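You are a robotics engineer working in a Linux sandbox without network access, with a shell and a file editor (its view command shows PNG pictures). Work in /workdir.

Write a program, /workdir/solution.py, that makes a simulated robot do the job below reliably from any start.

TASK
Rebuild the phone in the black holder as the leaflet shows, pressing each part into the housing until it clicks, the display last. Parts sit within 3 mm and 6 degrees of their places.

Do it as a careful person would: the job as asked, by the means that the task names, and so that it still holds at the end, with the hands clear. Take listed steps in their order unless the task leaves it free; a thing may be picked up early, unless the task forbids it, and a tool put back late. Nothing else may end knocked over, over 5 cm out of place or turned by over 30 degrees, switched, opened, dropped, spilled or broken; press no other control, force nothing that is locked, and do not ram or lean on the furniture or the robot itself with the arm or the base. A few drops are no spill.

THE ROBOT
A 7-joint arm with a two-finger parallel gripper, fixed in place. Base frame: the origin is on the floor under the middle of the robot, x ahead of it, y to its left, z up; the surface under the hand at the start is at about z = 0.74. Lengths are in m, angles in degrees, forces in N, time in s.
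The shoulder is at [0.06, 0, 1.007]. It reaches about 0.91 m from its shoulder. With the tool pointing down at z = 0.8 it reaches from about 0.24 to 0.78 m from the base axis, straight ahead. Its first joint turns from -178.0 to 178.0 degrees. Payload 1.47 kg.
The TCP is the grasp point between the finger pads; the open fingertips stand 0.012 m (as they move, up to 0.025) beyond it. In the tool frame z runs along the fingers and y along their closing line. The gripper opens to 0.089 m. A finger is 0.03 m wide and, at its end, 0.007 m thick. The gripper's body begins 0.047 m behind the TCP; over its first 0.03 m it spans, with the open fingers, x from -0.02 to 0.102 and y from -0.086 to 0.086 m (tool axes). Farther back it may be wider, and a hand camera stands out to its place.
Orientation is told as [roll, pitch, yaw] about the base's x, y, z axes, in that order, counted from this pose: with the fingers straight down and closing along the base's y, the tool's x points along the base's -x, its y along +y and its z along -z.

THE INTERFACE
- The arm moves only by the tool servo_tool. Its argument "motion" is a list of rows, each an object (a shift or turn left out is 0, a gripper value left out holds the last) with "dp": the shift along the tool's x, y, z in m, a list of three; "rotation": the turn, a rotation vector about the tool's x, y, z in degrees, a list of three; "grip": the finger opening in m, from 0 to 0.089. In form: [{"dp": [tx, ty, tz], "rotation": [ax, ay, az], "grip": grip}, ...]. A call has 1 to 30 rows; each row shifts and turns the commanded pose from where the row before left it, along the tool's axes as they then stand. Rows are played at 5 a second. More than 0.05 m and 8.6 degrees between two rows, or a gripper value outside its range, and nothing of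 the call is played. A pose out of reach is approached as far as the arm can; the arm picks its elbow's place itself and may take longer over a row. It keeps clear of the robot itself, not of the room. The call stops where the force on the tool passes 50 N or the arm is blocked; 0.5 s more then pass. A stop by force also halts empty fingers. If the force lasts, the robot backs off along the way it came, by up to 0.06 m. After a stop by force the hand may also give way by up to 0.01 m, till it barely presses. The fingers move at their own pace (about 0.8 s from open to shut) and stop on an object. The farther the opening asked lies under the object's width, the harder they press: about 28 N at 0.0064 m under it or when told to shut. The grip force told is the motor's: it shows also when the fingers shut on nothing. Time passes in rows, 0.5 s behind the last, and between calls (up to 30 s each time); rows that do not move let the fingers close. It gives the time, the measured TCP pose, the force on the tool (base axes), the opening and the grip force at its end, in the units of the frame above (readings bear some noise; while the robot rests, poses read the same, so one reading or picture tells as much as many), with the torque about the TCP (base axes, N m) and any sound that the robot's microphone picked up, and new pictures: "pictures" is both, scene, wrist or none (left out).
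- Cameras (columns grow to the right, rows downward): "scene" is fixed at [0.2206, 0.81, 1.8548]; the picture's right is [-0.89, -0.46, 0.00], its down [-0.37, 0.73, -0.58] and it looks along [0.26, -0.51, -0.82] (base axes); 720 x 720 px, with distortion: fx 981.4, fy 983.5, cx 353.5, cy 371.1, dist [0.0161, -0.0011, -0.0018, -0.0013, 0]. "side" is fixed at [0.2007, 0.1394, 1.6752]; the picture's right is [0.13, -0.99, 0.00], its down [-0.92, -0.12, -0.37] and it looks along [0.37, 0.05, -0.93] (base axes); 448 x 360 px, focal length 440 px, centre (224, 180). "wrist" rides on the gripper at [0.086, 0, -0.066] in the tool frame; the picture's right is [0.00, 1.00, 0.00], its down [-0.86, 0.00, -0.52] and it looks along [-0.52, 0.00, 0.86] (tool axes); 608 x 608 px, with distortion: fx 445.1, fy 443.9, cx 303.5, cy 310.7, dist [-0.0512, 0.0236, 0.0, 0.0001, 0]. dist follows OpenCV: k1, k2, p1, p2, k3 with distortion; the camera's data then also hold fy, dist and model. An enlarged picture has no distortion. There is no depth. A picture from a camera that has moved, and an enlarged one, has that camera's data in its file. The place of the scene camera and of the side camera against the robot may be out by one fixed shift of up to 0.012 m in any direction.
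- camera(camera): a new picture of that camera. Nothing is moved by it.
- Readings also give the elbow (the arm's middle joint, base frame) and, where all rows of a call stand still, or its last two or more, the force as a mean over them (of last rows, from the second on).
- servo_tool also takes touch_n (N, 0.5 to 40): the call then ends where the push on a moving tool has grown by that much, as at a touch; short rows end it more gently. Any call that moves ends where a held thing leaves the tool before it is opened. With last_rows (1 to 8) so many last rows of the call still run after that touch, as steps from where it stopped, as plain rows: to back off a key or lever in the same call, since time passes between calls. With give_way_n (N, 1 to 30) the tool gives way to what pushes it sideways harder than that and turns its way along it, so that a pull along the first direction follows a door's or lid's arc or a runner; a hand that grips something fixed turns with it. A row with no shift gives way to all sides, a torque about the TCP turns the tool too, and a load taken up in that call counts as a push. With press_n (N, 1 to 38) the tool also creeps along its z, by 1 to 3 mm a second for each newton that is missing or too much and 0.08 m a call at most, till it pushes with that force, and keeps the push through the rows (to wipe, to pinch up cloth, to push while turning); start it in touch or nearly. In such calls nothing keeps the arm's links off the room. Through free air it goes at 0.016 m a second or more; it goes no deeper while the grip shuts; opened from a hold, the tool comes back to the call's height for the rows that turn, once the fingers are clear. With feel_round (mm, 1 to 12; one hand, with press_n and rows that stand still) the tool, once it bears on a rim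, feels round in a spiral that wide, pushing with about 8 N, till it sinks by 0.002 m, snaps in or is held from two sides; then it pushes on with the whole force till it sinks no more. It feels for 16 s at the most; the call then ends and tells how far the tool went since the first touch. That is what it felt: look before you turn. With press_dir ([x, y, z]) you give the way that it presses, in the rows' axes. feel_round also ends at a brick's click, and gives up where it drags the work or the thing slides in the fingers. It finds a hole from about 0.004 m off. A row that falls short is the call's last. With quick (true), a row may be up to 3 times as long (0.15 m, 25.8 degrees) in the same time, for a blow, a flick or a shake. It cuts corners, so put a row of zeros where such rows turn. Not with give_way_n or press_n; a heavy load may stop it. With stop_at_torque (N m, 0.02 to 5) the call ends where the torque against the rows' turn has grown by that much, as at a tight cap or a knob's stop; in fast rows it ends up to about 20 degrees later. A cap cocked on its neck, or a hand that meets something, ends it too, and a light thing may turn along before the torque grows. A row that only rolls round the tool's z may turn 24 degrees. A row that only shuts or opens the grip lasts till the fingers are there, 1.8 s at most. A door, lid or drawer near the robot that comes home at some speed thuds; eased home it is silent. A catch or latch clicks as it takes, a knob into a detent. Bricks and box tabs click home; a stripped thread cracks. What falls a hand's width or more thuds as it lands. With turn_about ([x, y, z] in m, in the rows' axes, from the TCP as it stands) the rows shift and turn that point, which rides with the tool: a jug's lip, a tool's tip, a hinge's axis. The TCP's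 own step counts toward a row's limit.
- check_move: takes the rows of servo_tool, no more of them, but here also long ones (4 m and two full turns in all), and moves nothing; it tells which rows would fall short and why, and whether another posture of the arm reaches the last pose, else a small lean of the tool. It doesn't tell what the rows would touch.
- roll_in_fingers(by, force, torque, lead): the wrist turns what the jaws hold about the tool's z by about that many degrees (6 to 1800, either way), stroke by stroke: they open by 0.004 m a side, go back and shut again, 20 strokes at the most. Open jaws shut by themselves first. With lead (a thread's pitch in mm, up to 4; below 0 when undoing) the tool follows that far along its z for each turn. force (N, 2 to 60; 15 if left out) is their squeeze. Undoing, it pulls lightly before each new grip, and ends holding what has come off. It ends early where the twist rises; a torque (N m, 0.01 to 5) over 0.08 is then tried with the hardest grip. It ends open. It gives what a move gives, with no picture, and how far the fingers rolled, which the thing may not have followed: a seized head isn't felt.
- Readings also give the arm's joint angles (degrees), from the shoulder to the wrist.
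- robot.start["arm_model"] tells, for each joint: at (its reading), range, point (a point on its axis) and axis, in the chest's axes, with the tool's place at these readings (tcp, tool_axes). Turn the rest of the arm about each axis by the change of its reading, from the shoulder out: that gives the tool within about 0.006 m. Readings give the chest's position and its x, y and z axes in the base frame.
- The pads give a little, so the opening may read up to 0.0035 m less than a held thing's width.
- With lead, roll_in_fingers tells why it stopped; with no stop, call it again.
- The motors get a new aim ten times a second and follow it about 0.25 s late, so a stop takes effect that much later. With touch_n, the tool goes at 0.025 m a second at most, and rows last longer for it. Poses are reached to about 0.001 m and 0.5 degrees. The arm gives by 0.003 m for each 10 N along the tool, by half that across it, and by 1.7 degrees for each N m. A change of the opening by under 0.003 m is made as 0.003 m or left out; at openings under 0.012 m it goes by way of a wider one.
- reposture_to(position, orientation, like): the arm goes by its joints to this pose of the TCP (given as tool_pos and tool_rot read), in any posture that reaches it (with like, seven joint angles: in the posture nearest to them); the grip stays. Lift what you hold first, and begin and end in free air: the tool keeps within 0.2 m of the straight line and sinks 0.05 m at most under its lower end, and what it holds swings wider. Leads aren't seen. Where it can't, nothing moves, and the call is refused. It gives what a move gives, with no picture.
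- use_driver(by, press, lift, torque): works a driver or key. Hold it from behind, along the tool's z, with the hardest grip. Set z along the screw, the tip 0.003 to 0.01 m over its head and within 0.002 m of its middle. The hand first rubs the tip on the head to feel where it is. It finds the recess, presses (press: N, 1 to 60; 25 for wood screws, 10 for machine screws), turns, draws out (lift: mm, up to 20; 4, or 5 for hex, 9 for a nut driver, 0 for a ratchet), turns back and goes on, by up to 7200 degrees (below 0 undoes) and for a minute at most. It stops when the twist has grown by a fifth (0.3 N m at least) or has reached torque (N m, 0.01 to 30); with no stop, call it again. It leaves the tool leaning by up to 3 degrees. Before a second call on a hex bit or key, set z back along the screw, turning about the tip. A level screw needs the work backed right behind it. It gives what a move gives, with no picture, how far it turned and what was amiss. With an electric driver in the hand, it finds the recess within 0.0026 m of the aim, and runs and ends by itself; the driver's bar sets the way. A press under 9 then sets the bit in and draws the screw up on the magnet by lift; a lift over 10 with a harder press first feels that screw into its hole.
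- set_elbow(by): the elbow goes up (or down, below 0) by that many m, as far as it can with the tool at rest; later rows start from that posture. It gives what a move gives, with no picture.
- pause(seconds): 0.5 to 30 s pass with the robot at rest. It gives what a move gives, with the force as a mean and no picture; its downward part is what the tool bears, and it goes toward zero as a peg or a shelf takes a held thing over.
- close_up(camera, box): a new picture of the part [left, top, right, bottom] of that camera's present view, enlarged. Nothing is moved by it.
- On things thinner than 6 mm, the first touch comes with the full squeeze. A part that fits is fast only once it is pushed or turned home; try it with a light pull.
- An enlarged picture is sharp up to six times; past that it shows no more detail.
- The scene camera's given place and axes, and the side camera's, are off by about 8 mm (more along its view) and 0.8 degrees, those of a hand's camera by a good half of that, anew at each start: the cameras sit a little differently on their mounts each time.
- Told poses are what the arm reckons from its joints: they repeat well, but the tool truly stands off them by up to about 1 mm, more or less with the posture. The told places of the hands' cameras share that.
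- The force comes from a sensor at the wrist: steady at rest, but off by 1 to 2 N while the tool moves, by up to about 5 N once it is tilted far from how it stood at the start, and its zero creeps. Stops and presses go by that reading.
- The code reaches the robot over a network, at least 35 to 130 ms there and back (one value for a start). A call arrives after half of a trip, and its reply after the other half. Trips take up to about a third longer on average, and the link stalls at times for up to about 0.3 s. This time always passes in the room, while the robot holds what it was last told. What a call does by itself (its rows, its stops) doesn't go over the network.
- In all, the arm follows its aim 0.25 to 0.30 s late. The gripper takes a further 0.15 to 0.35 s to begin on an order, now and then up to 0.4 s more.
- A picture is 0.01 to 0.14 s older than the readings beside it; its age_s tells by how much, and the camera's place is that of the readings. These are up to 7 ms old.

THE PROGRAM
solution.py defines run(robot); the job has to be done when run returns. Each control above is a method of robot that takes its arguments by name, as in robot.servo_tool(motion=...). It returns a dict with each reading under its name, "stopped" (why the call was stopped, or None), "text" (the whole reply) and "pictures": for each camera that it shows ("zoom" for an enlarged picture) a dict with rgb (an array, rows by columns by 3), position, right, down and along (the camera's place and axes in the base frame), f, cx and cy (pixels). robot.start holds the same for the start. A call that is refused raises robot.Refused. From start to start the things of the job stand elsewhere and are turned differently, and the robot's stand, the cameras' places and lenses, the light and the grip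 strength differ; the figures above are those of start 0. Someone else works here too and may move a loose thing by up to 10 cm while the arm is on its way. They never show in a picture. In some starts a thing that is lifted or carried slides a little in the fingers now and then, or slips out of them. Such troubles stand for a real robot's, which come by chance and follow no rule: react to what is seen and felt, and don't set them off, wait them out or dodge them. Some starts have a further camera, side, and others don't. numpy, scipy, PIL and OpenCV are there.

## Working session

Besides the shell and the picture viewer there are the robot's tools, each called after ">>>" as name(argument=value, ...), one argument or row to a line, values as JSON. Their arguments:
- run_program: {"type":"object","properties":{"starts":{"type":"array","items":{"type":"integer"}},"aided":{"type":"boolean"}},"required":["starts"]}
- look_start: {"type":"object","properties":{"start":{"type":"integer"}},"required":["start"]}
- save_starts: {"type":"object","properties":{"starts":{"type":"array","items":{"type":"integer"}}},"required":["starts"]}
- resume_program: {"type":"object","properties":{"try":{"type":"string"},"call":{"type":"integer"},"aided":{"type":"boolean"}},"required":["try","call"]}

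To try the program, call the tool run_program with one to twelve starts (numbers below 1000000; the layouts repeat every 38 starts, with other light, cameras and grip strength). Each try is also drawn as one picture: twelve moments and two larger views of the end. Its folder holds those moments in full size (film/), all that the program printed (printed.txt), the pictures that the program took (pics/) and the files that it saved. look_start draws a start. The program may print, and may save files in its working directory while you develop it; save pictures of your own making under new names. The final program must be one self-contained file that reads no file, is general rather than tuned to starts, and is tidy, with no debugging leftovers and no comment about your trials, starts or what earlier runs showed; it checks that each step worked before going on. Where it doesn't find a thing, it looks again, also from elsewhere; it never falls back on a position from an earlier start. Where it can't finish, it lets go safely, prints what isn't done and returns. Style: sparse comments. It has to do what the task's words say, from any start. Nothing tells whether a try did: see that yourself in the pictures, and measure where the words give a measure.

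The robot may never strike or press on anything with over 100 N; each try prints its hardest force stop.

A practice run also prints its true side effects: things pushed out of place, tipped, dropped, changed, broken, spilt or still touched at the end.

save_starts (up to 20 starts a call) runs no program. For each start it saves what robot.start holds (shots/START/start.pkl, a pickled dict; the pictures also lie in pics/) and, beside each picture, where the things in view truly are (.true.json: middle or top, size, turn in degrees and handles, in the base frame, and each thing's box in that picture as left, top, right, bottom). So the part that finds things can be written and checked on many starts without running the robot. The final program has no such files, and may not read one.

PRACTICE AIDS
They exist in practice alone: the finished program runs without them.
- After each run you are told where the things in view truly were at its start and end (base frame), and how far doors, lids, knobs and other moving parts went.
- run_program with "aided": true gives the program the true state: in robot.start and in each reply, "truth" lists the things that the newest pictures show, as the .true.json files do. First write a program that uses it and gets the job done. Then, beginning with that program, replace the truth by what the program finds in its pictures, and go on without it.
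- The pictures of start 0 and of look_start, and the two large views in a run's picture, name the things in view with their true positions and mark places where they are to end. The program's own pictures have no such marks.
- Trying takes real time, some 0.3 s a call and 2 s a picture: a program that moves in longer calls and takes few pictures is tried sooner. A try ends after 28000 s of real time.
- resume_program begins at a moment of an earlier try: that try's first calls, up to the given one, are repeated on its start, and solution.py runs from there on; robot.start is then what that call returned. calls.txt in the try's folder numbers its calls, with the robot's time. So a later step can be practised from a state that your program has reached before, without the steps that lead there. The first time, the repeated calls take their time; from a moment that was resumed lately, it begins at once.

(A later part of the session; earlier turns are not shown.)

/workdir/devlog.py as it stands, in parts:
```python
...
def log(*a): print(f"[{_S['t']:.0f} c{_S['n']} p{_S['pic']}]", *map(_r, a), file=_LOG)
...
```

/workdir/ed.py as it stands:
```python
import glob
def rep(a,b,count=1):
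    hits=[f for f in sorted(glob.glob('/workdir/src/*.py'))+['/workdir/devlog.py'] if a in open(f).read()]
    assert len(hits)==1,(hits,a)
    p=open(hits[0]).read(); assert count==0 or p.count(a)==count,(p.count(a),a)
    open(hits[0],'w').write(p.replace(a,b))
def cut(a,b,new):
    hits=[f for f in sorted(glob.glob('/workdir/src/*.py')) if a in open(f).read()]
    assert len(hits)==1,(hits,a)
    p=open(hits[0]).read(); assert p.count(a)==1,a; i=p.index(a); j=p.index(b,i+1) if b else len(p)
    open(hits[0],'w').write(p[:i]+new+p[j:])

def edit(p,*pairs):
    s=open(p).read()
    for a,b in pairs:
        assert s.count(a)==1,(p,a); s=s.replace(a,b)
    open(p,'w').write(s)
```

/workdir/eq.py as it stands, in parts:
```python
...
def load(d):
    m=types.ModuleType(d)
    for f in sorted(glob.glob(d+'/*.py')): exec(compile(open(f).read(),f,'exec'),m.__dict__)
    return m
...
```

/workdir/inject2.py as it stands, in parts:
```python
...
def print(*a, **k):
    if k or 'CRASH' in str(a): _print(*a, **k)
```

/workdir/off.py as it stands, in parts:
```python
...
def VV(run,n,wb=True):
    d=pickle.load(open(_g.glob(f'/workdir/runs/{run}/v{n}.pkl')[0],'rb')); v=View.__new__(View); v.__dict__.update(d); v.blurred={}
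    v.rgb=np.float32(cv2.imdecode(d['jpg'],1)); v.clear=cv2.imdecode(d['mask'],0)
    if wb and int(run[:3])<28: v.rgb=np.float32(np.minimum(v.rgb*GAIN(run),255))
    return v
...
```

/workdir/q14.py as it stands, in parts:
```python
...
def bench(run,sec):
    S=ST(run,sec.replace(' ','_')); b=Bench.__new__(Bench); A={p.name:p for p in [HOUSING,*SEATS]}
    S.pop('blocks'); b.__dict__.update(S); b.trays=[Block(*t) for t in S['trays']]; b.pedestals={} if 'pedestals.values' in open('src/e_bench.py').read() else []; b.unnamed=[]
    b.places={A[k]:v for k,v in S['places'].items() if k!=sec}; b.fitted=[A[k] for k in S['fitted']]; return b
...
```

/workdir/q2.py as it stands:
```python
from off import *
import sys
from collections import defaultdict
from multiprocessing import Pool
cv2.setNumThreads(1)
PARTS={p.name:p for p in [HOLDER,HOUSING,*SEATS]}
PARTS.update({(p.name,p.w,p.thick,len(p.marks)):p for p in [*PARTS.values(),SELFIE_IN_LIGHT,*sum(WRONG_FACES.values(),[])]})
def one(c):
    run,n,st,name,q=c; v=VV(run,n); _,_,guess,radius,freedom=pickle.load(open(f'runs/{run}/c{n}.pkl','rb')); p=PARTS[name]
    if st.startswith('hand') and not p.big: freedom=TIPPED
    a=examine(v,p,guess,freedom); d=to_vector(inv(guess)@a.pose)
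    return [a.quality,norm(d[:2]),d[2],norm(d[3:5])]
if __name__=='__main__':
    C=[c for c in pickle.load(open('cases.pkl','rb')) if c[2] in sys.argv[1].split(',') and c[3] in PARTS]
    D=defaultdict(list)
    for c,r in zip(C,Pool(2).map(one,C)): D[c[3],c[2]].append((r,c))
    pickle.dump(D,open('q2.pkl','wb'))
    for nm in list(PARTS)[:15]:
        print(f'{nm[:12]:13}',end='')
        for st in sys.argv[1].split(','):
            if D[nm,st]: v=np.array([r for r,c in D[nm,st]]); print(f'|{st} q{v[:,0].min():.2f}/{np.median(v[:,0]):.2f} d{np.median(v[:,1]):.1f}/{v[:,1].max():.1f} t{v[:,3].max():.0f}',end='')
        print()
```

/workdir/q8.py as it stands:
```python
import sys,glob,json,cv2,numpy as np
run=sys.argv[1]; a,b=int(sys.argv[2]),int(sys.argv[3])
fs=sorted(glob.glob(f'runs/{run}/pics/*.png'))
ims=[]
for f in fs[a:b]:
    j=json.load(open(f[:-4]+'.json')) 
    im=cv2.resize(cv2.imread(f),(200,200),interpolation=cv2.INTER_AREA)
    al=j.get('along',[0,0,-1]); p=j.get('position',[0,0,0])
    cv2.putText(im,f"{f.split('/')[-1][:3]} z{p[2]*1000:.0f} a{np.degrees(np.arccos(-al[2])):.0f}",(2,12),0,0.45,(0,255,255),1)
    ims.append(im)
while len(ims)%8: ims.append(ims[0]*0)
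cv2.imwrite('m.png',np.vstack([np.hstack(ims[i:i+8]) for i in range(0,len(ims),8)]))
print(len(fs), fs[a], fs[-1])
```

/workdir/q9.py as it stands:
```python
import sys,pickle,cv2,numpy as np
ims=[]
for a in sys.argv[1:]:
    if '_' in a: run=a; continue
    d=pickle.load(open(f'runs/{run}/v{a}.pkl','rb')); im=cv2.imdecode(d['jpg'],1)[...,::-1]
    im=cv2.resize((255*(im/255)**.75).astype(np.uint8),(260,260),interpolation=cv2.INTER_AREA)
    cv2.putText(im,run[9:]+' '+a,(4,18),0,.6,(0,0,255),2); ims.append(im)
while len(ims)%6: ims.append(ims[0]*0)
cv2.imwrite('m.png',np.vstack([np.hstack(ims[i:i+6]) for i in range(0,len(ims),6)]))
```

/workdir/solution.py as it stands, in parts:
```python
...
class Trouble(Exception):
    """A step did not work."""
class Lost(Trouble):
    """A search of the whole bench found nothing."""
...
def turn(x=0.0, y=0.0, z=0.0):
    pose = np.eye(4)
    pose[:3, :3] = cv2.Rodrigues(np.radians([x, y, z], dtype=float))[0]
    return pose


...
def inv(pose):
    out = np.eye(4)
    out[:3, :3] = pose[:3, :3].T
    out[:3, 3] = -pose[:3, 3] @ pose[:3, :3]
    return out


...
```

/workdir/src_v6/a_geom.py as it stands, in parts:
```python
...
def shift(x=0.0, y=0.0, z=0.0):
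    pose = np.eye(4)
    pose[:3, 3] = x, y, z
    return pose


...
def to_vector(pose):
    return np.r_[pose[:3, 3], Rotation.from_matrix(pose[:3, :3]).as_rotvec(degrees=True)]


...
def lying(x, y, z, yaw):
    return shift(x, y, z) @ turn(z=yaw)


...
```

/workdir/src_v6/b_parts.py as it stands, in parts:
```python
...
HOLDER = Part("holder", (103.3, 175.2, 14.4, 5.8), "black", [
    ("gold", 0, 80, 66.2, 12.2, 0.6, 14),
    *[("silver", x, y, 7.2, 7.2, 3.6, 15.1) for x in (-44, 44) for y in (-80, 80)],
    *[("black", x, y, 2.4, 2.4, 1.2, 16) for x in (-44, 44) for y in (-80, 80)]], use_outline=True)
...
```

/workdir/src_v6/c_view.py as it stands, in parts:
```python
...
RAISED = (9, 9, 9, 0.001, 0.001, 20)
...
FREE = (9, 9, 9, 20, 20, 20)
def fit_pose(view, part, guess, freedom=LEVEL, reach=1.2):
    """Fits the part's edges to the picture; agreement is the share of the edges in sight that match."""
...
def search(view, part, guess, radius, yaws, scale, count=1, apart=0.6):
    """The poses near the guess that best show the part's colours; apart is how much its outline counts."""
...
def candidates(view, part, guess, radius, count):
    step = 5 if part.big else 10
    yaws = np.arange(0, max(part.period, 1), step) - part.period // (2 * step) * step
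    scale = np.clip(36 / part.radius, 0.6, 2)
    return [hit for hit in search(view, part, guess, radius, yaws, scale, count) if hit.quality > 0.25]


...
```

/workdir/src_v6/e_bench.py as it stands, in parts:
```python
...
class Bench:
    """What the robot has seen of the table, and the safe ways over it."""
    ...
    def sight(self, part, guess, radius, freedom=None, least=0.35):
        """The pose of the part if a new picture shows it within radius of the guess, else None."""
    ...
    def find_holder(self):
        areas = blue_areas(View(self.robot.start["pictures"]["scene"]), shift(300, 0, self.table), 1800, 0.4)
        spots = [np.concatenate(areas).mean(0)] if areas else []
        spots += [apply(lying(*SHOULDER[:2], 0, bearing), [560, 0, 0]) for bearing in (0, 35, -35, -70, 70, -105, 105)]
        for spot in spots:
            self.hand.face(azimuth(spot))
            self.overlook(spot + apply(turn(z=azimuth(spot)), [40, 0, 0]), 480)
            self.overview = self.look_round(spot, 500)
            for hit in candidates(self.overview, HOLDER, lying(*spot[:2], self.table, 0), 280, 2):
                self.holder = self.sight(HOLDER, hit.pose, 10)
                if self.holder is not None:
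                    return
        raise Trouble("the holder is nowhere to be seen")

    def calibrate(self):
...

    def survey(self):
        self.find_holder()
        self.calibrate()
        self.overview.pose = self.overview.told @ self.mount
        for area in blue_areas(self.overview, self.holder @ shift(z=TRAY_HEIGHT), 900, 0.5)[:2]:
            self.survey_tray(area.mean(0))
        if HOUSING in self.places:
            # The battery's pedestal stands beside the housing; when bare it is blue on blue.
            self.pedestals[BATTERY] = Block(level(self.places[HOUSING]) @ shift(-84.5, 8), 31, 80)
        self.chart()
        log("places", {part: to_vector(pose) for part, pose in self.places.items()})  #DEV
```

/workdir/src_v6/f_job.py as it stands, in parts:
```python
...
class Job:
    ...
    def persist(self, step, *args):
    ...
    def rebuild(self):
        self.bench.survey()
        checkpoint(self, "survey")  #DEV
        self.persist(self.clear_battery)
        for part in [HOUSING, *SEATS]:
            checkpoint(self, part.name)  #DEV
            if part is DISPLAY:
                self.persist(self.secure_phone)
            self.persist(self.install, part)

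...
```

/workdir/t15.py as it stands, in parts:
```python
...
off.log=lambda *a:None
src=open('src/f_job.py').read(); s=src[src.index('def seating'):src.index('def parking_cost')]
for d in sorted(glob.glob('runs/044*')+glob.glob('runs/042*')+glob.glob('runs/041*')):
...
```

```bash
cd /workdir && cut -c1-330 runs/053_start97/calls.txt | tail -24; sed -n 75,184p src/d_hand.py; python build.py stop=survey
```

```text
8 16.6 s servo_tool
9 16.7 s close_up
10 21.7 s servo_tool
11 23.0 s servo_tool
12 23.1 s close_up
13 29.5 s servo_tool
14 30.8 s servo_tool
15 30.9 s close_up
16 34.2 s servo_tool
17 35.5 s servo_tool
18 35.6 s close_up
19 41.2 s servo_tool
20 42.5 s servo_tool
21 42.6 s close_up
22 46.3 s servo_tool
23 47.6 s servo_tool
24 47.7 s close_up
25 48.9 s close_up
26 49.3 s close_up
27 50.2 s close_up
28 55.2 s servo_tool
29 56.6 s servo_tool
30 58.6 s servo_tool
31 59.5 s servo_tool

    def note(self, reply):
        self.pose = shift(*np.multiply(reply["tool_pos"], 1000.0))
        self.pose[:3, :3] = Rotation.from_euler("xyz", reply["tool_rot"], degrees=True).as_matrix() @ DOWN[:3, :3]
        self.opening = reply["grip_width"] * 1000.0
        self.squeeze = reply["finger_force"]
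        self.tip = lowest(self.pose, self.opening)
        self.force = np.array(reply.get("mean force", reply["ft_force"]), float)
        self.joints = reply["joint angles"]
        self.stopped = reply["stopped"]
        self.clicks += str(reply.get("heard")).count("snap")
        log_reply(self, reply)  #DEV

    def play(self, poses, grip=None, **options):
        """Runs through the poses, one a row. Returns whether it got to the end."""
        if "touch_n" in options:
            self.free = self.force
        for first in range(0, len(poses), 30):
            rows, last = [], self.aim
            for pose in poses[first:first + 30]:
                v = to_vector(inv(last) @ pose)
                rows.append({"dp": (v[:3] / 1000).tolist(), "rotation": v[3:].tolist()})
                last = pose
            if grip is not None and first == 0:
                rows[0]["grip"] = float(np.clip(grip, 0, 88.8)) / 1000
            self.note(self.robot.servo_tool(motion=rows, **options))
            if self.stopped:
                way = last[:3, 3] - self.aim[:3, 3]
                way /= max(norm(way), 1e-9)
                last = shift(*way * (way @ (self.pose[:3, 3] - self.aim[:3, 3]))) @ self.aim
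            off, angle = gap(last, self.pose)
            arrived = off < 2 + 0.8 * norm(self.force) and angle < 1.5 + 0.1 * norm(self.force)
            self.aim = last if arrived and "press_n" not in options else self.pose.copy()
            if self.stopped or off > 6 + 0.8 * norm(self.force) or angle > 5:
                return False
        return True

    def line(self, goal, step=40.0, start=None):
        """Rows toward the goal, round the base and never across the last joint's end."""
        a, b = to_polar(self.aim if start is None else start), to_polar(goal)
        d = b - a
        length = norm([np.radians(d[0]) * max(a[1], b[1]), d[1], d[2]])
        count = int(max(length / step, (abs(d[0] + d[3]) + norm(d[4:])) / 8)) + 1
        return [from_polar(*v) for v in np.linspace(a, b, count + 1)[1:]]

    def move(self, goal, step=40.0, **options):
        return self.play(self.line(goal, step), **options)

    def settle(self, goal, across=1.0, up=1.0, grip=None):
        """Comes to rest at goal. The arm stops a little off by chance, so it steps back and tries again."""
        way, force = self.line(goal, 20), self.force
        for _ in range(10):
            guard = {"touch_n": 8} if goal[2, 3] < self.aim[2, 3] - 4 else {}
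            if not self.play(way + [goal] * 2, grip, **guard) or self.force[2] > force[2] + 4:
                return False
            miss = self.pose[:3, 3] - goal[:3, 3]
            self.aim = self.aim @ from_vector(to_vector(inv(self.aim) @ self.pose) * np.repeat([0.5, 0.25], 3))
            if norm(miss[:2]) < across and abs(miss[2]) < up and gap(goal, self.pose)[1] < 0.6:
                break
            jog = from_vector(self.chance.uniform(-1, 1, 6) * [1.5, 1.2, 1, 0.7, 0.7, 0.7])
            way, grip = [shift(z=2) @ goal @ jog, goal], None
        return True

    def grip(self, opening):
        self.play([self.aim] * 3, grip=opening)

    def feel_down(self, distance, force=2):
        """Sinks slowly. Returns whether it touched something."""
        self.move(shift(z=-distance) @ self.aim, 1, touch_n=force)
        return bool(self.stopped)

    def push(self, limit, done):
        """Pushes down ever harder until done() or the limit, easing the sideways force, and lets up again."""
        start = self.aim
        for _ in range(15):
            if done() or norm(self.force) > limit or not self.play([shift(*0.15 * self.force[:2], -3) @ self.aim] * 3):
                break
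        log("push", to_vector(inv(start) @ self.pose), self.force, done())  #DEV
        self.play([start, shift(z=4) @ start])

    def rise(self, distance, step=20):
        self.move(shift(z=distance) @ self.aim, step)

    def come_free(self):
        """Rises, easing away from whatever the fingers rub on, since they would drag it up."""
        for _ in range(3):
            side = (self.force - self.free)[:2]
            if norm(side) > 0.35:
                self.play([shift(*0.7 * side / norm(side), 0.7) @ self.aim] * 3)
                log("eased", side, self.force - self.free)  #DEV
        self.rise(12, 6)

    def raise_elbow(self):
        if abs(self.joints[2]) > 25:
            self.note(self.robot.set_elbow(by=0.2))
            self.aim = self.pose.copy()

    def untangle(self):
        if abs(self.joints[2]) > 75 or abs(self.joints[4]) > 110:
            self.rise(max(SHOULDER[2] - 60 - self.aim[2, 3], 0), 40)
            self.face(azimuth(self.pose[:3, 3]))

    def face(self, bearing):
        """Takes up a plain posture, elbow up, high over the table."""
        goal = from_polar(bearing, 400, SHOULDER[2] + 50, 0, 0, 0, 0)
        angles = Rotation.from_matrix((goal @ DOWN)[:3, :3]).as_euler("xyz", degrees=True)
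        self.note(self.robot.reposture_to(position=(goal[:3, 3] / 1000).tolist(), orientation=angles.tolist(),
                                          like=[float(bearing), 10, 0, 100, 0, 70, 0]))
        self.aim = goal
```

>>> run_program(
  starts=[97],
)

```text
start 97: the program ran to its end; ended at 87 s after 65 calls; force stops 0; side effects: none; picture: runs/054_start97/film.png
truly, at the start (base frame, m): phone housing middle [0.41, -0.534, 0.755], turned 172.0 degrees; main board middle [0.561, -0.566, 0.754], turned 172.0 degrees; flat battery middle [0.558, -0.472, 0.746], turned -176.0 degrees; main camera middle [0.055, -0.596, 0.754], turned -174.0 degrees; earpiece middle [0.055, -0.526, 0.754], turned 176.0 degrees; selfie camera middle [0.0, -0.596, 0.754], turned 175.0 degrees; loudspeaker middle [0.135, -0.441, 0.754], turned -175.0 degrees; charging module middle [0.065, -0.441, 0.754], turned 174.0 degrees; vibration motor middle [0.0, -0.526, 0.754], turned -180.0 degrees; shield can middle [0.422, -0.409, 0.753], turned 174.0 degrees; display link middle [0.476, -0.419, 0.753], turned 165.0 degrees; link cover middle [0.53, -0.428, 0.752], turned 173.0 degrees; motor bracket middle [0.589, -0.439, 0.752], turned 166.0 degrees; display panel middle [0.137, -0.566, 0.752], turned 178.0 degrees
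truly, at the end (base frame, m): phone housing middle [0.41, -0.534, 0.755], turned 172.0 degrees; main board middle [0.561, -0.566, 0.754], turned 172.0 degrees; flat battery middle [0.558, -0.472, 0.746], turned -176.0 degrees; main camera middle [0.055, -0.596, 0.754], turned -174.0 degrees; earpiece middle [0.055, -0.526, 0.754], turned 176.0 degrees; selfie camera middle [0.0, -0.596, 0.754], turned 175.0 degrees; loudspeaker middle [0.135, -0.441, 0.754], turned -175.0 degrees; charging module middle [0.065, -0.441, 0.754], turned 174.0 degrees; vibration motor middle [0.0, -0.526, 0.754], turned -180.0 degrees; shield can middle [0.422, -0.409, 0.753], turned 174.0 degrees; display link middle [0.476, -0.419, 0.753], turned 165.0 degrees; link cover middle [0.53, -0.428, 0.752], turned 173.0 degrees; motor bracket middle [0.589, -0.439, 0.752], turned 166.0 degrees; display panel middle [0.137, -0.566, 0.752], turned 178.0 degrees; small parts board middle [0.075, -0.521, 0.746], turned -180.0 degrees
```

```bash
cd /workdir && cp final_v6.py solution.py; cat runs/054_start97/moves.txt | cut -c1-220 | head -50; cut -c1-200 runs/054_start97/log.txt | head -30
```

```text
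[0.0 c0] [ 443.2 -133.8 1019.5] tip 1007.86 tw -161 F [0. 0. 0.] g 88.9 0.0 [-104  -46   63  120   40   86  126]  
[3.5 c1] [ 240.3 -357.  1056.6] tip 1044.87 tw 0 F [ 0.   0.  -0.1] g 88.9 0.1 [-62 -15  -1 118   0  77   0]  
[5.2 c2] [ 300.3 -474.9 1123. ] tip 1105.96 tw 0 F [-0.4  0.1 -0.5] g 88.9 0.1 [-60 -10  -2 113   0  50   0]  
[6.5 c3] [ 300.4 -474.7 1122.5] tip 1105.44 tw 0 F [-0.5   0.35 -0.73] g 88.9 0.1 [-60 -10  -2 113   0  50   0]  
[12.7 c7] [ 459.9    0.9 1056.9] tip 1045.15 tw 0 F [ 0.  -0.1 -0.1] g 88.9 0.1 [  0 -15   0 118   0  77   0]  
[14.4 c8] [ 593.7   -0.3 1122.6] tip 1105.4 tw 0 F [-0.8 -0.3 -0.6] g 88.9 0.1 [  0 -10   0 113   0  50   0]  
[15.7 c9] [ 593.5   -0.4 1122.2] tip 1104.97 tw 0 F [-0.64 -0.25 -0.96] g 88.9 0.2 [  0 -10   0 113   0  49   0]  
[17.5 c11] [ 386.9  230.  1056.5] tip 1044.72 tw 0 F [-0.3 -0.1 -0.1] g 88.9 0.1 [ 34 -16   1 118   0  77   0]  
[19.2 c12] [ 497.4  306.  1122.5] tip 1105.21 tw 0 F [-0.6 -0.4 -1.1] g 88.9 0.0 [ 33 -10   2 113   1  50  -1]  
[20.4 c13] [ 497.4  305.8 1122.6] tip 1105.28 tw 0 F [-0.52 -0.36 -0.83] g 88.9 0.1 [ 33 -10   2 113   1  49  -1]  
[23.7 c15] [ 387.8 -229.4 1056.7] tip 1045.06 tw 0 F [-0.2 -0.1  0.1] g 88.9 0.0 [-34 -15  -1 118   0  77   0]  
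[25.6 c16] [ 497.  -305.8 1121.9] tip 1104.74 tw 0 F [-0.6  0.1 -0.5] g 88.9 0.1 [-33 -10  -2 113  -1  49   0]  
[27.7 c17] [ 497.  -307.4 1122. ] tip 1104.83 tw 0 F [-0.64  0.1  -0.93] g 88.9 0.0 [-33 -10  -2 113   0  49   0]  
[32.7 c21] [ 196.5 -375.7 1057.2] tip 1045.36 tw 0 F [ 0.  -0.1 -0.1] g 88.9 0.0 [-68 -15  -2 118   0  78   1]  
[34.5 c22] [ 241.9 -501.4 1121.5] tip 1104.46 tw 0 F [-0.5  0.1 -1. ] g 88.9 0.1 [-66 -10  -4 113  -1  50   1]  
[35.8 c23] [ 241.8 -501.5 1121.8] tip 1104.65 tw 0 F [-0.63  0.11 -0.69] g 88.9 0.0 [-66 -10  -4 113  -1  49   1]  
[38.9 c26] [ 272.6 -518.3  905.3] tip 888.53 tw 0 F [-0.6  0.1 -0.8] g 88.9 0.1 [-63   8  -4 128   2  19  -1]  
[40.2 c27] [ 272.5 -517.9  904.9] tip 888.13 tw 0 F [-0.44  0.18 -0.83] g 88.9 0.0 [-63   8  -4 128   2  19  -1]  
[44.7 c29] [ 277.3 -563.6  882.7] tip 870.95 tw -94 F [-0.1 -0.1 -0.3] g 88.9 0.1 [-56  31 -16  90   9  60  88]  
[46.0 c30] [ 277.3 -563.5  882.7] tip 870.95 tw -94 F [-0.08 -0.14 -0.16] g 88.9 0.0 [-56  31 -16  90   9  60  88]  
[52.1 c32] [ 302.9 -555.3  882.7] tip 870.86 tw 94 F [-0.2 -0.2 -0.1] g 88.9 0.1 [-80  32  18  89 -10  60 -88]  
[53.4 c33] [ 302.7 -555.3  882.7] tip 870.86 tw 94 F [-0.17 -0.11 -0.3 ] g 88.9 0.1 [-80  32  18  89 -10  60 -88]  
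[59.0 c36] [ 290.  -560.6  805.6] tip 781.97 tw -22 F [ 0.1 -0.4 -0.1] g 0.0 22.8 [-64  37  -5  93   4  51  20]  
[60.4 c37] [ 291.1 -560.2  799.3] tip 775.66 tw -22 F [-0.1  -0.26 -0.11] g 0.0 22.5 [-64  37  -5  93   4  50  20]  
[62.3 c38] [ 291.  -560.2  783.4] tip 759.76 tw -22 F [-0.2 -0.1 -0.1] g 0.0 22.4 [-64  39  -5  93   4  48  20]  
[64.6 c39] [ 290.8 -560.2  778.5] tip 754.86 tw -22 F [-0.1  0.   0.2] g 0.0 22.5 [-64  39  -5  94   4  47  20]  stopped in row 8: the force on the tool changed by as much as was aske
[65.5 c40] [ 290.7 -560.   786.4] tip 762.76 tw -22 F [-0.1 -0.1 -0.2] g 0.0 22.8 [-64  38  -5  94   4  48  20]  
[67.8 c41] [ 290.7 -560.2  786.7] tip 774.77 tw -22 F [-0.12 -0.26 -0.21] g 88.4 0.0 [-64  38  -5  94   4  48  20]  
[69.3 c43] [ 291.5 -560.5  807.4] tip 795.49 tw -22 F [ 0.1 -0.1 -0.2] g 88.4 0.0 [-64  37  -5  93   4  51  20]  
[72.0 c44] [ 446.4 -459.6 1092.1] tip 1074.81 tw 0 F [-0.4 -0.3 -1.3] g 88.4 0.0 [-53   3   4 103   0  46   0]  
[73.2 c45] [ 446.6 -459.6 1092.2] tip 1074.99 tw 0 F [-0.56 -0.16 -1.  ] g 88.4 0.1 [-53   3   4 103   0  46   0]  
[83.1 c55] [  81.1 -463.9 1092.7] tip 1075.12 tw 0 F [-0.3  0.1 -0.8] g 88.4 0.0 [-74 -24 -11 130  -7  46   5]  
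[84.3 c56] [  81.6 -464.7 1092.9] tip 1075.41 tw 0 F [-0.23 -0.02 -0.61] g 88.4 0.1 [-74 -24 -11 130  -7  46   5]  
[6 c5 p2] sight holder [[0.21, [0.45, -2.7, 0.38, -1.35, 1.78, 0.28]], [0.21, [0.59, -2.58, 0.39, -1.07, 1.05, 0.24]], [0.11, [0.48, -2.67, 0.67, -2.68, -3.2, -179.62]]]
[6 c6 p3] sight holder [[0.34, [0.51, -0.38, -0.83, -0.9, -14.17, -1.01]], [0.34, [0.51, -0.38, -0.83, -0.9, -14.17, -1.01]], [0.2, [1.79, 8.13, 16.95, -21.54, -6.97, 178.02]]]
[28 c19 p7] sight holder [[0.33, [-9.98, 4.69, 15.87, 11.92, 17.39, 4.77]], [0.12, [0.35, -1.05, 20.68, 8.96, 5.74, -145.47]], [0.22, [-9.88, 4.75, 15.72, -26.25, 18.08, -172.36]]]
[28 c20 p8] sight holder [[0.09, [-5.67, -2.98, 0.07, 6.62, 16.47, -7.84]], [0.09, [7.65, 0.89, 0.76, 4.9, -0.86, 15.77]], [0.06, [-5.38, -2.18, -1.73, 24.19, -10.01, 169.99]]]
[36 c25 p10] sight holder [[0.92, [-0.68, -0.79, 0.79, 0.21, 0.1, 0.18]]]
[40 c28 p11] shot 0.94 [290.36, -560.91, 740.9, 0.19, -0.21, -179.84]
[40 c28 p11] gain [1.07, 0.99, 0.95]
[40 c28 p11] mount [-0.0, -0.0, 0.0, -0.16, 0.06, 0.01, 289.85, -560.35, 740.91, -179.84] [-0.0, -0.0, -0.0, 0.05, 0.04, -0.0]
[46 c31 p12] shot 0.94 [290.45, -559.63, 741.19, 0.0, -0.0, -179.84]
[46 c31 p12] gain [1.08, 0.99, 0.94]
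[46 c31 p12] mount [-0.59, -0.17, -0.18, -0.16, 0.06, 0.0, 290.44, -560.27, 741.17, -179.84] [-0.06, 0.03, -0.25, 0.04, 0.04, 0.02, 0.06, -0.03, 0.25, -0.0, 0.01, -0.02]
[53 c34 p13] shot 0.92 [291.33, -560.08, 741.7, -0.28, 0.09, -179.92]
[53 c34 p13] gain [1.08, 0.99, 0.94]
[53 c34 p13] mount [-0.77, -0.29, 1.12, -0.12, 0.04, 0.14, 290.81, -560.26, 740.07, -179.99] [0.31, 0.25, -0.76, 0.22, 0.11, 0.11, -0.15, 0.09, -0.1, -0.22, -0.25, 0.14, -0.15, -0.35, 0.99, -0.13, -0.
[68 c42 p15] shot 0.99 [290.81, -560.11, 739.87, 0.0, 0.0, -179.98]
[68 c42 p15] gain [1.08, 0.99, 0.94]
[68 c42 p15] mount [-0.75, 0.19, 0.23, -0.11, 0.04, 0.14, 290.77, -560.16, 740.98, -179.99] [0.55, -0.24, -0.7, 0.28, 0.14, 0.09, -0.02, 0.38, 0.09, -0.2, -0.31, 0.12, -0.47, -0.18, 1.19, -0.17, -0.55
[73 c47 p17] sight battery [[0.94, [-1.37, -1.01, -5.87, 0.0, -0.0, -1.15]]]
[73 c48 p18] sight housing [[1.0, [-0.63, 0.01, 2.04, -0.0, -0.0, 1.98]]]
[73 c49 p19] sight main board [[0.96, [-0.8, -0.96, 2.06, -0.0, 0.0, 1.96]]]
[73 c51 p21] sight shield can [[1.0, [-0.39, 0.08, 0.86, -0.0, -0.0, 3.97]]]
[73 c52 p22] sight link cover [[1.0, [-0.84, 0.28, 0.15, -0.0, -0.0, 2.91]]]
[73 c53 p23] sight display link [[1.0, [-0.1, -0.23, -1.38, 0.0, 0.0, -5.05]]]
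[73 c54 p24] sight motor bracket [[0.99, [-0.23, -0.05, 0.03, 0.0, 0.0, -4.08]]]
[73 c54 p24] tray [493.2, -504.07, 744.98, 0.0, 0.0, 79.99] [249.58, 240.98] []
[84 c58 p26] sight display [[0.99, [-1.27, 0.68, -0.81, 0.0, 0.0, -1.91]]]
[84 c60 p28] sight earpiece [[1.0, [-0.21, 0.08, 1.1, -0.0, -0.0, -3.95]]]
[84 c61 p29] sight loudspeaker [[1.0, [0.47, 0.02, 2.92, -0.0, 0.0, 4.92]]]
[84 c62 p30] sight main camera [[1.0, [-0.15, -0.04, 0.25, 0.0, 0.0, -3.88]]]
[84 c63 p31] sight selfie camera [[0.99, [-0.37, -0.68, 3.31, -0.0, 0.0, 4.99]]]
```

```bash
cd /workdir && python q9.py 054_start97 1 2 3 9 10 && cp m.png m1.png; python q8.py 053_start97 1-8; python - <<'E'
import cv2,numpy as np
a,b=cv2.imread('m1.png'),cv2.imread('m.png'); w=max(a.shape[1],b.shape[1])
p=lambda i:np.pad(i,((0,0),(0,w-i.shape[1]),(0,0)))
cv2.imwrite('m.png',np.vstack([p(a),p(b)]))
E
grep -h "sight holder" runs/0[3-5]*/log.txt | python -c "
import sys,re
q=[max(map(float,re.findall(r'\[(\d\.\d+), \[',l))) for l in sys.stdin]; print(sorted(q)[:40],len(q))"
cat > q16.py <<'E'
from q2 import *
v=VV('054_start97',1)
for h in candidates(v,HOLDER,lying(290,-500,740,0),280,6): print(round(h.quality,2),to_vector(h.pose).round(0))
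v=VV('054_start97',9)
for h in candidates(v,HOLDER,lying(290,-500,740,0),280,6): print(round(h.quality,2),to_vector(h.pose).round(0))
E
python q16.py
```

```text
[0.09, 0.21, 0.33, 0.34, 0.83, 0.84, 0.86, 0.86, 0.87, 0.87, 0.87, 0.88, 0.88, 0.88, 0.88, 0.88, 0.88, 0.88, 0.88, 0.89, 0.89, 0.89, 0.89, 0.89, 0.89, 0.89, 0.89, 0.89, 0.89, 0.89, 0.9, 0.9, 0.9, 0.9, 0.9, 0.9, 0.9, 0.9, 0.9, 0.9] 102
0.59 [ 294. -562.  740.    0.    0.  180.]
0.39 [ 301. -722.  740.    0.    0.    5.]
0.37 [ 286. -561.  740.   -0.   -0. -175.]
0.3 [ 283. -721.  740.    0.    0.   -5.]
0.28 [ 327. -567.  740.    0.    0.  155.]
0.28 [ 335. -778.  740.    0.    0.  165.]
0.67 [ 290. -562.  740.   -0.   -0. -180.]
0.38 [ 308. -722.  740.    0.    0.    0.]
0.35 [ 307. -562.  740.    0.    0.  175.]
0.31 [ 325. -724.  740.    0.    0.  170.]
0.29 [ 269. -565.  740.   -0.   -0. -165.]
0.28 [ 286. -721.  740.    0.    0.    0.]
Traceback (most recent call last):
  File "/workdir/q8.py", line 2, in <module>
    run=sys.argv[1]; a,b=int(sys.argv[2]),int(sys.argv[3])
                         ~~~^^^^^^^^^^^^^
ValueError: invalid literal for int() with base 10: '1-8'
```

View /workdir/m.png

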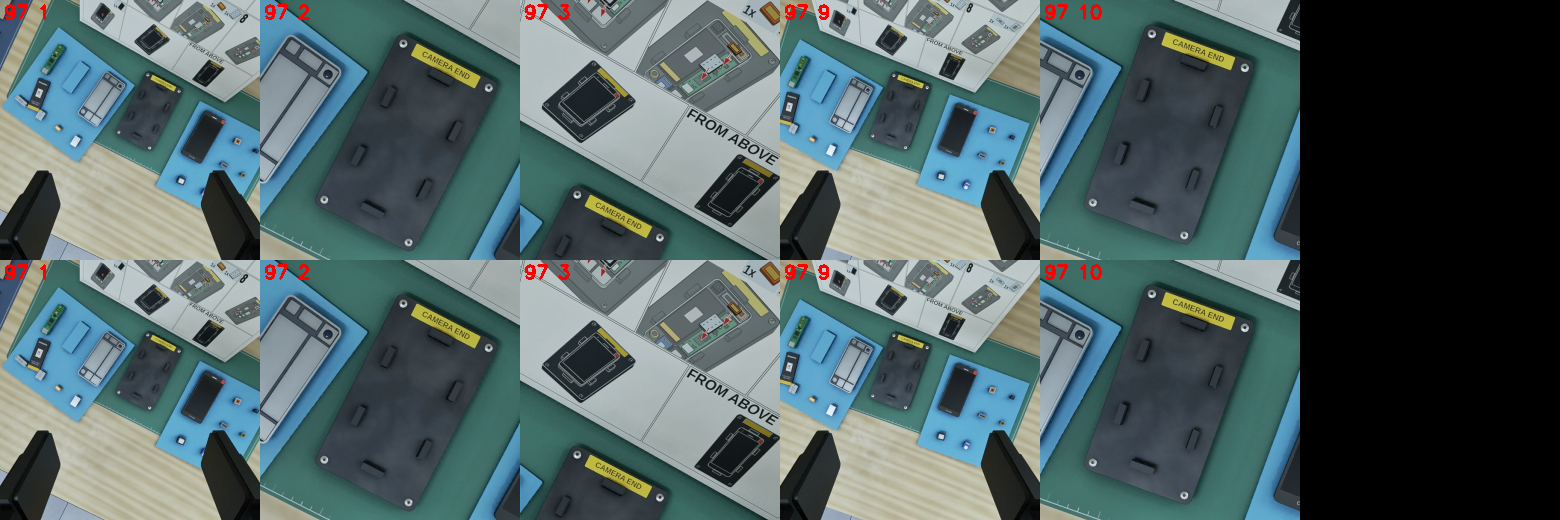

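```bash
cd /workdir && python q8.py 053_start97 1 12; sed -n 60,140p src/c_view.py; cat > q16.py <<'E'
from q2 import *
v=VV('054_start97',2); _,_,guess,radius,freedom=pickle.load(open('runs/054_start97/c2.pkl','rb')); print(to_vector(guess))
s=search(v,HOLDER,guess,4,np.arange(-6,7,2),64/HOLDER.radius)[0]; print(s.quality,to_vector(s.pose))
for h in candidates(v,HOLDER,guess,10,2): print('cand',h.quality,to_vector(h.pose))
for dx in (-6,-3,0,3,6):
  for reach in (4,8):
    f=fit_pose(v,HOLDER,s.pose@shift(dx),RAISED,reach); g=fit_pose(v,HOLDER,f.pose,FREE); print(dx,reach,round(f.agreement,2),round(g.agreement,2),to_vector(g.pose).round(1))
E
python q16.py
```

```text
15 runs/053_start97/pics/000_side.png runs/053_start97/pics/034_zoom.png
    """Looks for each of the part's edges within reach of where this pose puts it."""
    e = part.edges
    eye = apply(inv(pose), view.pose[:3, 3])
    points = np.c_[e[:, :2], np.where(((eye[:2] - e[:, :2]) * e[:, 2:4]).sum(1) > 0, e[:, 4], e[:, 5])]
    normals = np.c_[e[:, 2:4], np.zeros(len(e))]
    uv = view.project(apply(pose, points))
    along = view.project(apply(pose, points + 0.1 * np.cross([0, 0, 1], normals))) - uv
    along /= np.maximum(norm(along), 1e-9)[:, None]
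    across = along[:, ::-1] * [-1, 1]
    scale = view.scale_at(apply(pose, points))
    half = max(reach * np.median(scale), 3.0)
    offsets = np.linspace(-half, half, 21)
    step = offsets[1] - offsets[0]
    line = uv[:, None] + offsets[:, None] * across[:, None]
    blur = min(max(0.7 * step, 1.0), 3.0)
    colours, clear = zip(*[view.sample(line + k * max(step, 1.5) * along[:, None], blur) for k in (-1, 0, 1)])
    slope = np.gradient(np.mean(colours, 0), axis=1) / min(step, 1.4)
    strength = np.where(e[:, 6:9].any(1, keepdims=True), (slope * e[:, None, 6:9]).sum(-1), norm(slope))
    rows = np.arange(len(e))
    best = np.argmax((strength * clear[1] * (1 - 0.5 * (offsets / half) ** 2))[:, 1:-1], 1) + 1
    before, peak, after = (strength[rows, best + k] for k in (-1, 0, 1))
    exact = offsets[best] + step * np.clip(0.5 * (after - before) / np.maximum(2 * peak - before - after, 1e-6), -1, 1)
    seen = clear[1][:, 6:15].all(1)
    good = seen & (peak > np.minimum(2.5, 0.8 + 0.04 * colours[1].mean((1, 2))))
    found = uv + exact[:, None] * across
    return Edges(points[good], found[good], (across / scale[:, None])[good], seen)


Fit = namedtuple("Fit", "pose agreement visible")

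# How far a pose may stray from the guess, in the part's axes: three shifts and three turns.
LEVEL = (9, 9, 0.001, 0.001, 0.001, 20)
RAISED = (9, 9, 9, 0.001, 0.001, 20)
TIPPED = (9, 9, 1, 12, 12, 8)
FREE = (9, 9, 9, 20, 20, 20)


def fit_pose(view, part, guess, freedom=LEVEL, reach=1.2):
    """Fits the part's edges to the picture; agreement is the share of the edges in sight that match."""
    freedom = np.array(freedom, float)
    if part.period == 0:
        freedom[5] = 0.001
    x = np.zeros(6)
    grain = max(0.06, 0.7 / view.scale_at(guess[:3, 3]))

    def errors(at):
        return ((view.project(apply(guess @ from_vector(at), edges.points)) - edges.found) * edges.across).sum(1)

    for reach in np.geomspace(reach, 0.35, 3 if reach < 2 else 5):
        edges = find_edges(view, part, guess @ from_vector(x), reach)
        r = errors(x)
        jac = np.stack([(errors(x + d) - r) / 0.01 for d in np.eye(6) * 0.01], 1)
        move = np.zeros(6)
        for spread in np.geomspace(max(reach / 2, grain), max(reach / 6, grain), 6):
            weight = 1 / (1 + ((r + jac @ move) / spread) ** 2) ** 2 / (3 * spread) ** 2
            stiffness = jac.T * weight @ jac + np.diag(freedom ** -2)
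            move = -np.linalg.solve(stiffness, jac.T @ (weight * r) + x / freedom ** 2)
        x += move
    agreement = (abs(errors(x)) < 2 * grain).sum() / max(edges.seen.sum(), 1)
    return Fit(guess @ from_vector(x), agreement, edges.seen.mean())


def support(fit):
    return fit.agreement * fit.visible


def grid_on(plane, width, height, scale):
    """Points of a plane as the pixels of a picture from above."""
    xs = (np.arange(2 * int(width * scale / 2) + 1) - int(width * scale / 2)) / scale
    ys = (np.arange(2 * int(height * scale / 2) + 1) - int(height * scale / 2)) / scale
    x, y = np.meshgrid(xs, -ys)
    return apply(plane, np.stack([x, y, 0 * x], -1))


def from_above(view, plane, width, height, scale):
    points = grid_on(plane, width, height, scale)
    return (*view.sample(view.project(points), 0.4 * view.scale_at(plane[:3, 3]) / scale), points)


def ramp(value, zero, one):
    return np.clip((value - zero) / (one - zero), 0, 1)
[ 307.65 -561.43  740.      0.      0.    170.  ]
0.33693793 [ 305.07 -557.75  740.      0.      0.    170.  ]
cand 0.6050309 [ 306.01 -561.14  740.      0.      0.    170.  ]
-6 4 0.25 0.26 [ 307.5 -558.6  739.7   -0.5   -2.2  170.4]
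-6 8 0.27 0.26 [ 307.7 -558.7  739.    -1.4   -0.6  170.2]
-3 4 0.27 0.26 [ 307.7 -558.7  739.6   -2.2   -0.5  170.2]
-3 8 0.23 0.26 [ 307.8 -558.8  738.9   -3.1    0.7  170.1]
0 4 0.23 0.25 [ 307.6 -559.   739.2   -1.5    0.9  170.1]
0 8 0.23 0.24 [ 307.1 -559.1  739.2   -2.1   -1.1  169.6]
3 4 0.19 0.2 [ 305.6 -556.8  745.3    2.    -0.8  168.4]
3 8 0.21 0.22 [ 306.2 -559.3  738.3    1.4   -0.9  168.9]
6 4 0.15 0.18 [ 299.5 -557.2  738.2    0.4    6.5  170.9]
6 8 0.15 0.17 [ 300.  -558.3  740.9   -4.4    9.4  171.7]
```

View /workdir/m.png

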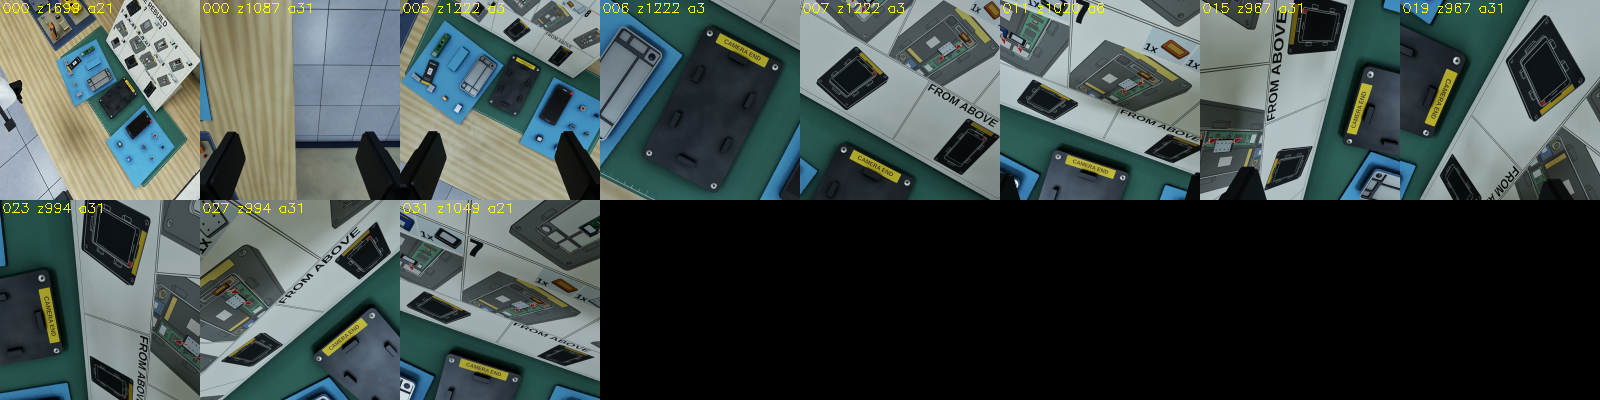

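```bash
cd /workdir && cat > /tmp/e.py <<'E'
import sys; sys.path.insert(0,'.')
from ed import edit
edit('src/e_bench.py',
('''            for hit in candidates(self.overview, HOLDER, lying(*spot[:2], self.table, 0), 280, 2):
                self.holder = self.sight(HOLDER, hit.pose, 10)
                if self.holder is not None:
                    return
        raise Trouble("the holder is nowhere to be seen")
''','''            hits = candidates(self.overview, HOLDER, lying(*spot[:2], self.table, 0), 280, 2)
            # Colours tell well where the label is, but only roughly which way the plate runs from it.
            label = shift(y=HOLDER.marks[0].y)
            for hit, swing in itertools.product(hits, (0, -5, 5, -10, 10, -15, 15)):
                self.holder = self.sight(HOLDER, hit.pose @ label @ turn(z=swing) @ inv(label), 10, least=0.65)
                if self.holder is not None:
                    return
        raise Lost("the holder is nowhere to be seen")
'''),
('''    def survey(self):
        self.find_holder()
''','''    def survey(self):
        self.trays, self.unnamed, self.places, self.mount = [], [], {}, np.eye(4)
        self.find_holder()
'''),
('''        log("places", {part: to_vector(pose) for part, pose in self.places.items()})  #DEV
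''','''        log("places", {part: to_vector(pose) for part, pose in self.places.items()})  #DEV
        return True
'''))
edit('src/f_job.py',("        self.bench.survey()\n","        self.persist(self.bench.survey)\n"))
E
python /tmp/e.py; python build.py final; python unused.py; awk 'length>120{print FILENAME": "FNR": "length}' solution.py
cat > q16.py <<'E'
from q2 import *
for n in (2,3,7):
  v=VV('054_start97',n); _,_,guess,radius,freedom=pickle.load(open(f'runs/054_start97/c{n}.pkl','rb')); label=shift(y=80)
  b=Bench.__new__(Bench); b.look=lambda p:v
  for s in (0,-5,5,-10,10,-15,15):
    p=b.sight(HOLDER,guess@label@turn(z=s)@inv(label),10,least=.65); print(n,s,None if p is None else to_vector(p).round(1),end=' | ')
  print()
E
timeout 100 python q16.py; cp solution.py final_v7.py; rm -rf src_v7; cp -r src src_v7
```

```text
unused ['run', '_', '__repr__', '__init__']
Traceback (most recent call last):
  File "/workdir/q16.py", line 6, in <module>
    p=b.sight(HOLDER,guess@label@turn(z=s)@inv(label),10,least=.65); print(n,s,None if p is None else to_vector(p).round(1),end=' | ')
  File "/workdir/src/e_bench.py", line 217, in sight
    log_case("sight", (part.name, part.w, part.thick, len(part.marks)), guess, radius, freedom)  #DEV
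    ^^^^^^^^
NameError: name 'log_case' is not defined
```

>>> run_program(
  starts=[97,77],
)

```text
start 97: the program ran to its end; ended at 931 s after 670 calls; force stops 0; side effects: none; picture: runs/055_start97/film.png
truly, at the start (base frame, m): phone housing middle [0.41, -0.534, 0.755], turned 172.0 degrees; main board middle [0.561, -0.566, 0.754], turned 172.0 degrees; flat battery middle [0.558, -0.472, 0.746], turned -176.0 degrees; main camera middle [0.055, -0.596, 0.754], turned -174.0 degrees; earpiece middle [0.055, -0.526, 0.754], turned 176.0 degrees; selfie camera middle [0.0, -0.596, 0.754], turned 175.0 degrees; loudspeaker middle [0.135, -0.441, 0.754], turned -175.0 degrees; charging module middle [0.065, -0.441, 0.754], turned 174.0 degrees; vibration motor middle [0.0, -0.526, 0.754], turned -180.0 degrees; shield can middle [0.422, -0.409, 0.753], turned 174.0 degrees; display link middle [0.476, -0.419, 0.753], turned 165.0 degrees; link cover middle [0.53, -0.428, 0.752], turned 173.0 degrees; motor bracket middle [0.589, -0.439, 0.752], turned 166.0 degrees; display panel middle [0.137, -0.566, 0.752], turned 178.0 degrees
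truly, at the end (base frame, m): phone housing middle [0.29, -0.56, 0.757], turned -180.0 degrees; main board middle [0.273, -0.562, 0.758], turned 180.0 degrees; flat battery middle [0.302, -0.562, 0.758], turned -180.0 degrees; main camera middle [0.271, -0.613, 0.758], turned 180.0 degrees; earpiece middle [0.291, -0.615, 0.758], turned 179.0 degrees; loudspeaker middle [0.273, -0.508, 0.758], turned -180.0 degrees; charging module middle [0.294, -0.508, 0.758], turned -180.0 degrees; shield can middle [0.273, -0.554, 0.76], turned 179.0 degrees; link cover middle [0.273, -0.59, 0.761], turned 180.0 degrees; motor bracket middle [0.301, -0.508, 0.76], turned 180.0 degrees; display panel middle [0.29, -0.56, 0.762], turned 180.0 degrees; phone leaflet middle [0.334, -0.774, 0.873], turned 178.0 degrees; large parts board middle [0.491, -0.503, 0.746], turned 170.0 degrees; small parts board middle [0.075, -0.521, 0.746], turned -180.0 degrees
Trying again: the link cover slipped out.
The phone is rebuilt.

start 77: the program ran to its end; ended at 844 s after 633 calls; force stops 0; side effects: none; picture: runs/055_start77/film.png
truly, at the start (base frame, m): phone housing middle [0.463, -0.533, 0.755], turned -156.0 degrees; main board middle [0.609, -0.479, 0.754], turned -156.0 degrees; flat battery middle [0.582, -0.526, 0.752], turned 55.0 degrees; main camera middle [0.037, -0.645, 0.754], turned -167.0 degrees; earpiece middle [0.028, -0.576, 0.754], turned -177.0 degrees; selfie camera middle [-0.017, -0.652, 0.754], turned -178.0 degrees; loudspeaker middle [0.097, -0.481, 0.754], turned -168.0 degrees; charging module middle [0.028, -0.49, 0.754], turned -179.0 degrees; vibration motor middle [-0.026, -0.583, 0.754], turned -173.0 degrees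; shield can middle [0.407, -0.421, 0.753], turned -154.0 degrees; display link middle [0.458, -0.4, 0.753], turned -163.0 degrees; link cover middle [0.509, -0.38, 0.752], turned -155.0 degrees; motor bracket middle [0.565, -0.357, 0.752], turned -162.0 degrees; display panel middle [0.115, -0.605, 0.752], turned -175.0 degrees; large parts board middle [0.516, -0.463, 0.746], turned -158.0 degrees; phone clip middle [0.738, -0.466, 0.788], turned 180.0 degrees
truly, at the end (base frame, m): phone housing middle [0.29, -0.56, 0.757], turned 180.0 degrees; main board middle [0.272, -0.562, 0.758], turned 180.0 degrees; flat battery middle [0.301, -0.562, 0.758], turned 180.0 degrees; main camera middle [0.271, -0.613, 0.758], turned 180.0 degrees; earpiece middle [0.291, -0.615, 0.758], turned -179.0 degrees; loudspeaker middle [0.273, -0.508, 0.758], turned 180.0 degrees; charging module middle [0.294, -0.508, 0.758], turned -178.0 degrees; shield can middle [0.272, -0.554, 0.76], turned -180.0 degrees; link cover middle [0.272, -0.59, 0.761], turned 180.0 degrees; motor bracket middle [0.301, -0.508, 0.76], turned -179.0 degrees; display panel middle [0.29, -0.56, 0.762], turned -180.0 degrees; phone leaflet middle [0.218, -0.826, 0.873], turned -179.0 degrees; small parts board middle [0.048, -0.568, 0.746], turned -173.0 degrees; large parts board middle [0.516, -0.463, 0.746], turned -158.0 degrees
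The phone is rebuilt.
```

```bash
cd /workdir && sed -i '1a Bench.sight.__globals__.update(log_case=lambda *a:None, log=lambda *a:None)' q16.py && timeout 60 python q16.py; cmp solution.py final_v7.py
```

```text
2 0 None | 2 -5 None | 2 5 [ 290.9 -561.1  740.7    0.4   -0.3 -179.8] | 2 -10 None | 2 10 [ 290.9 -561.1  740.7    0.    -0.  -179.8] | 2 -15 None | 2 15 [ 290.9 -561.1  740.7    0.    -0.  -179.8] | 
3 0 None | 3 -5 None | 3 5 None | 3 -10 None | 3 10 None | 3 -15 None | 3 15 None | 
7 0 None | 7 -5 None | 7 5 None | 7 -10 None | 7 10 None | 7 -15 None | 7 15 None | 
```

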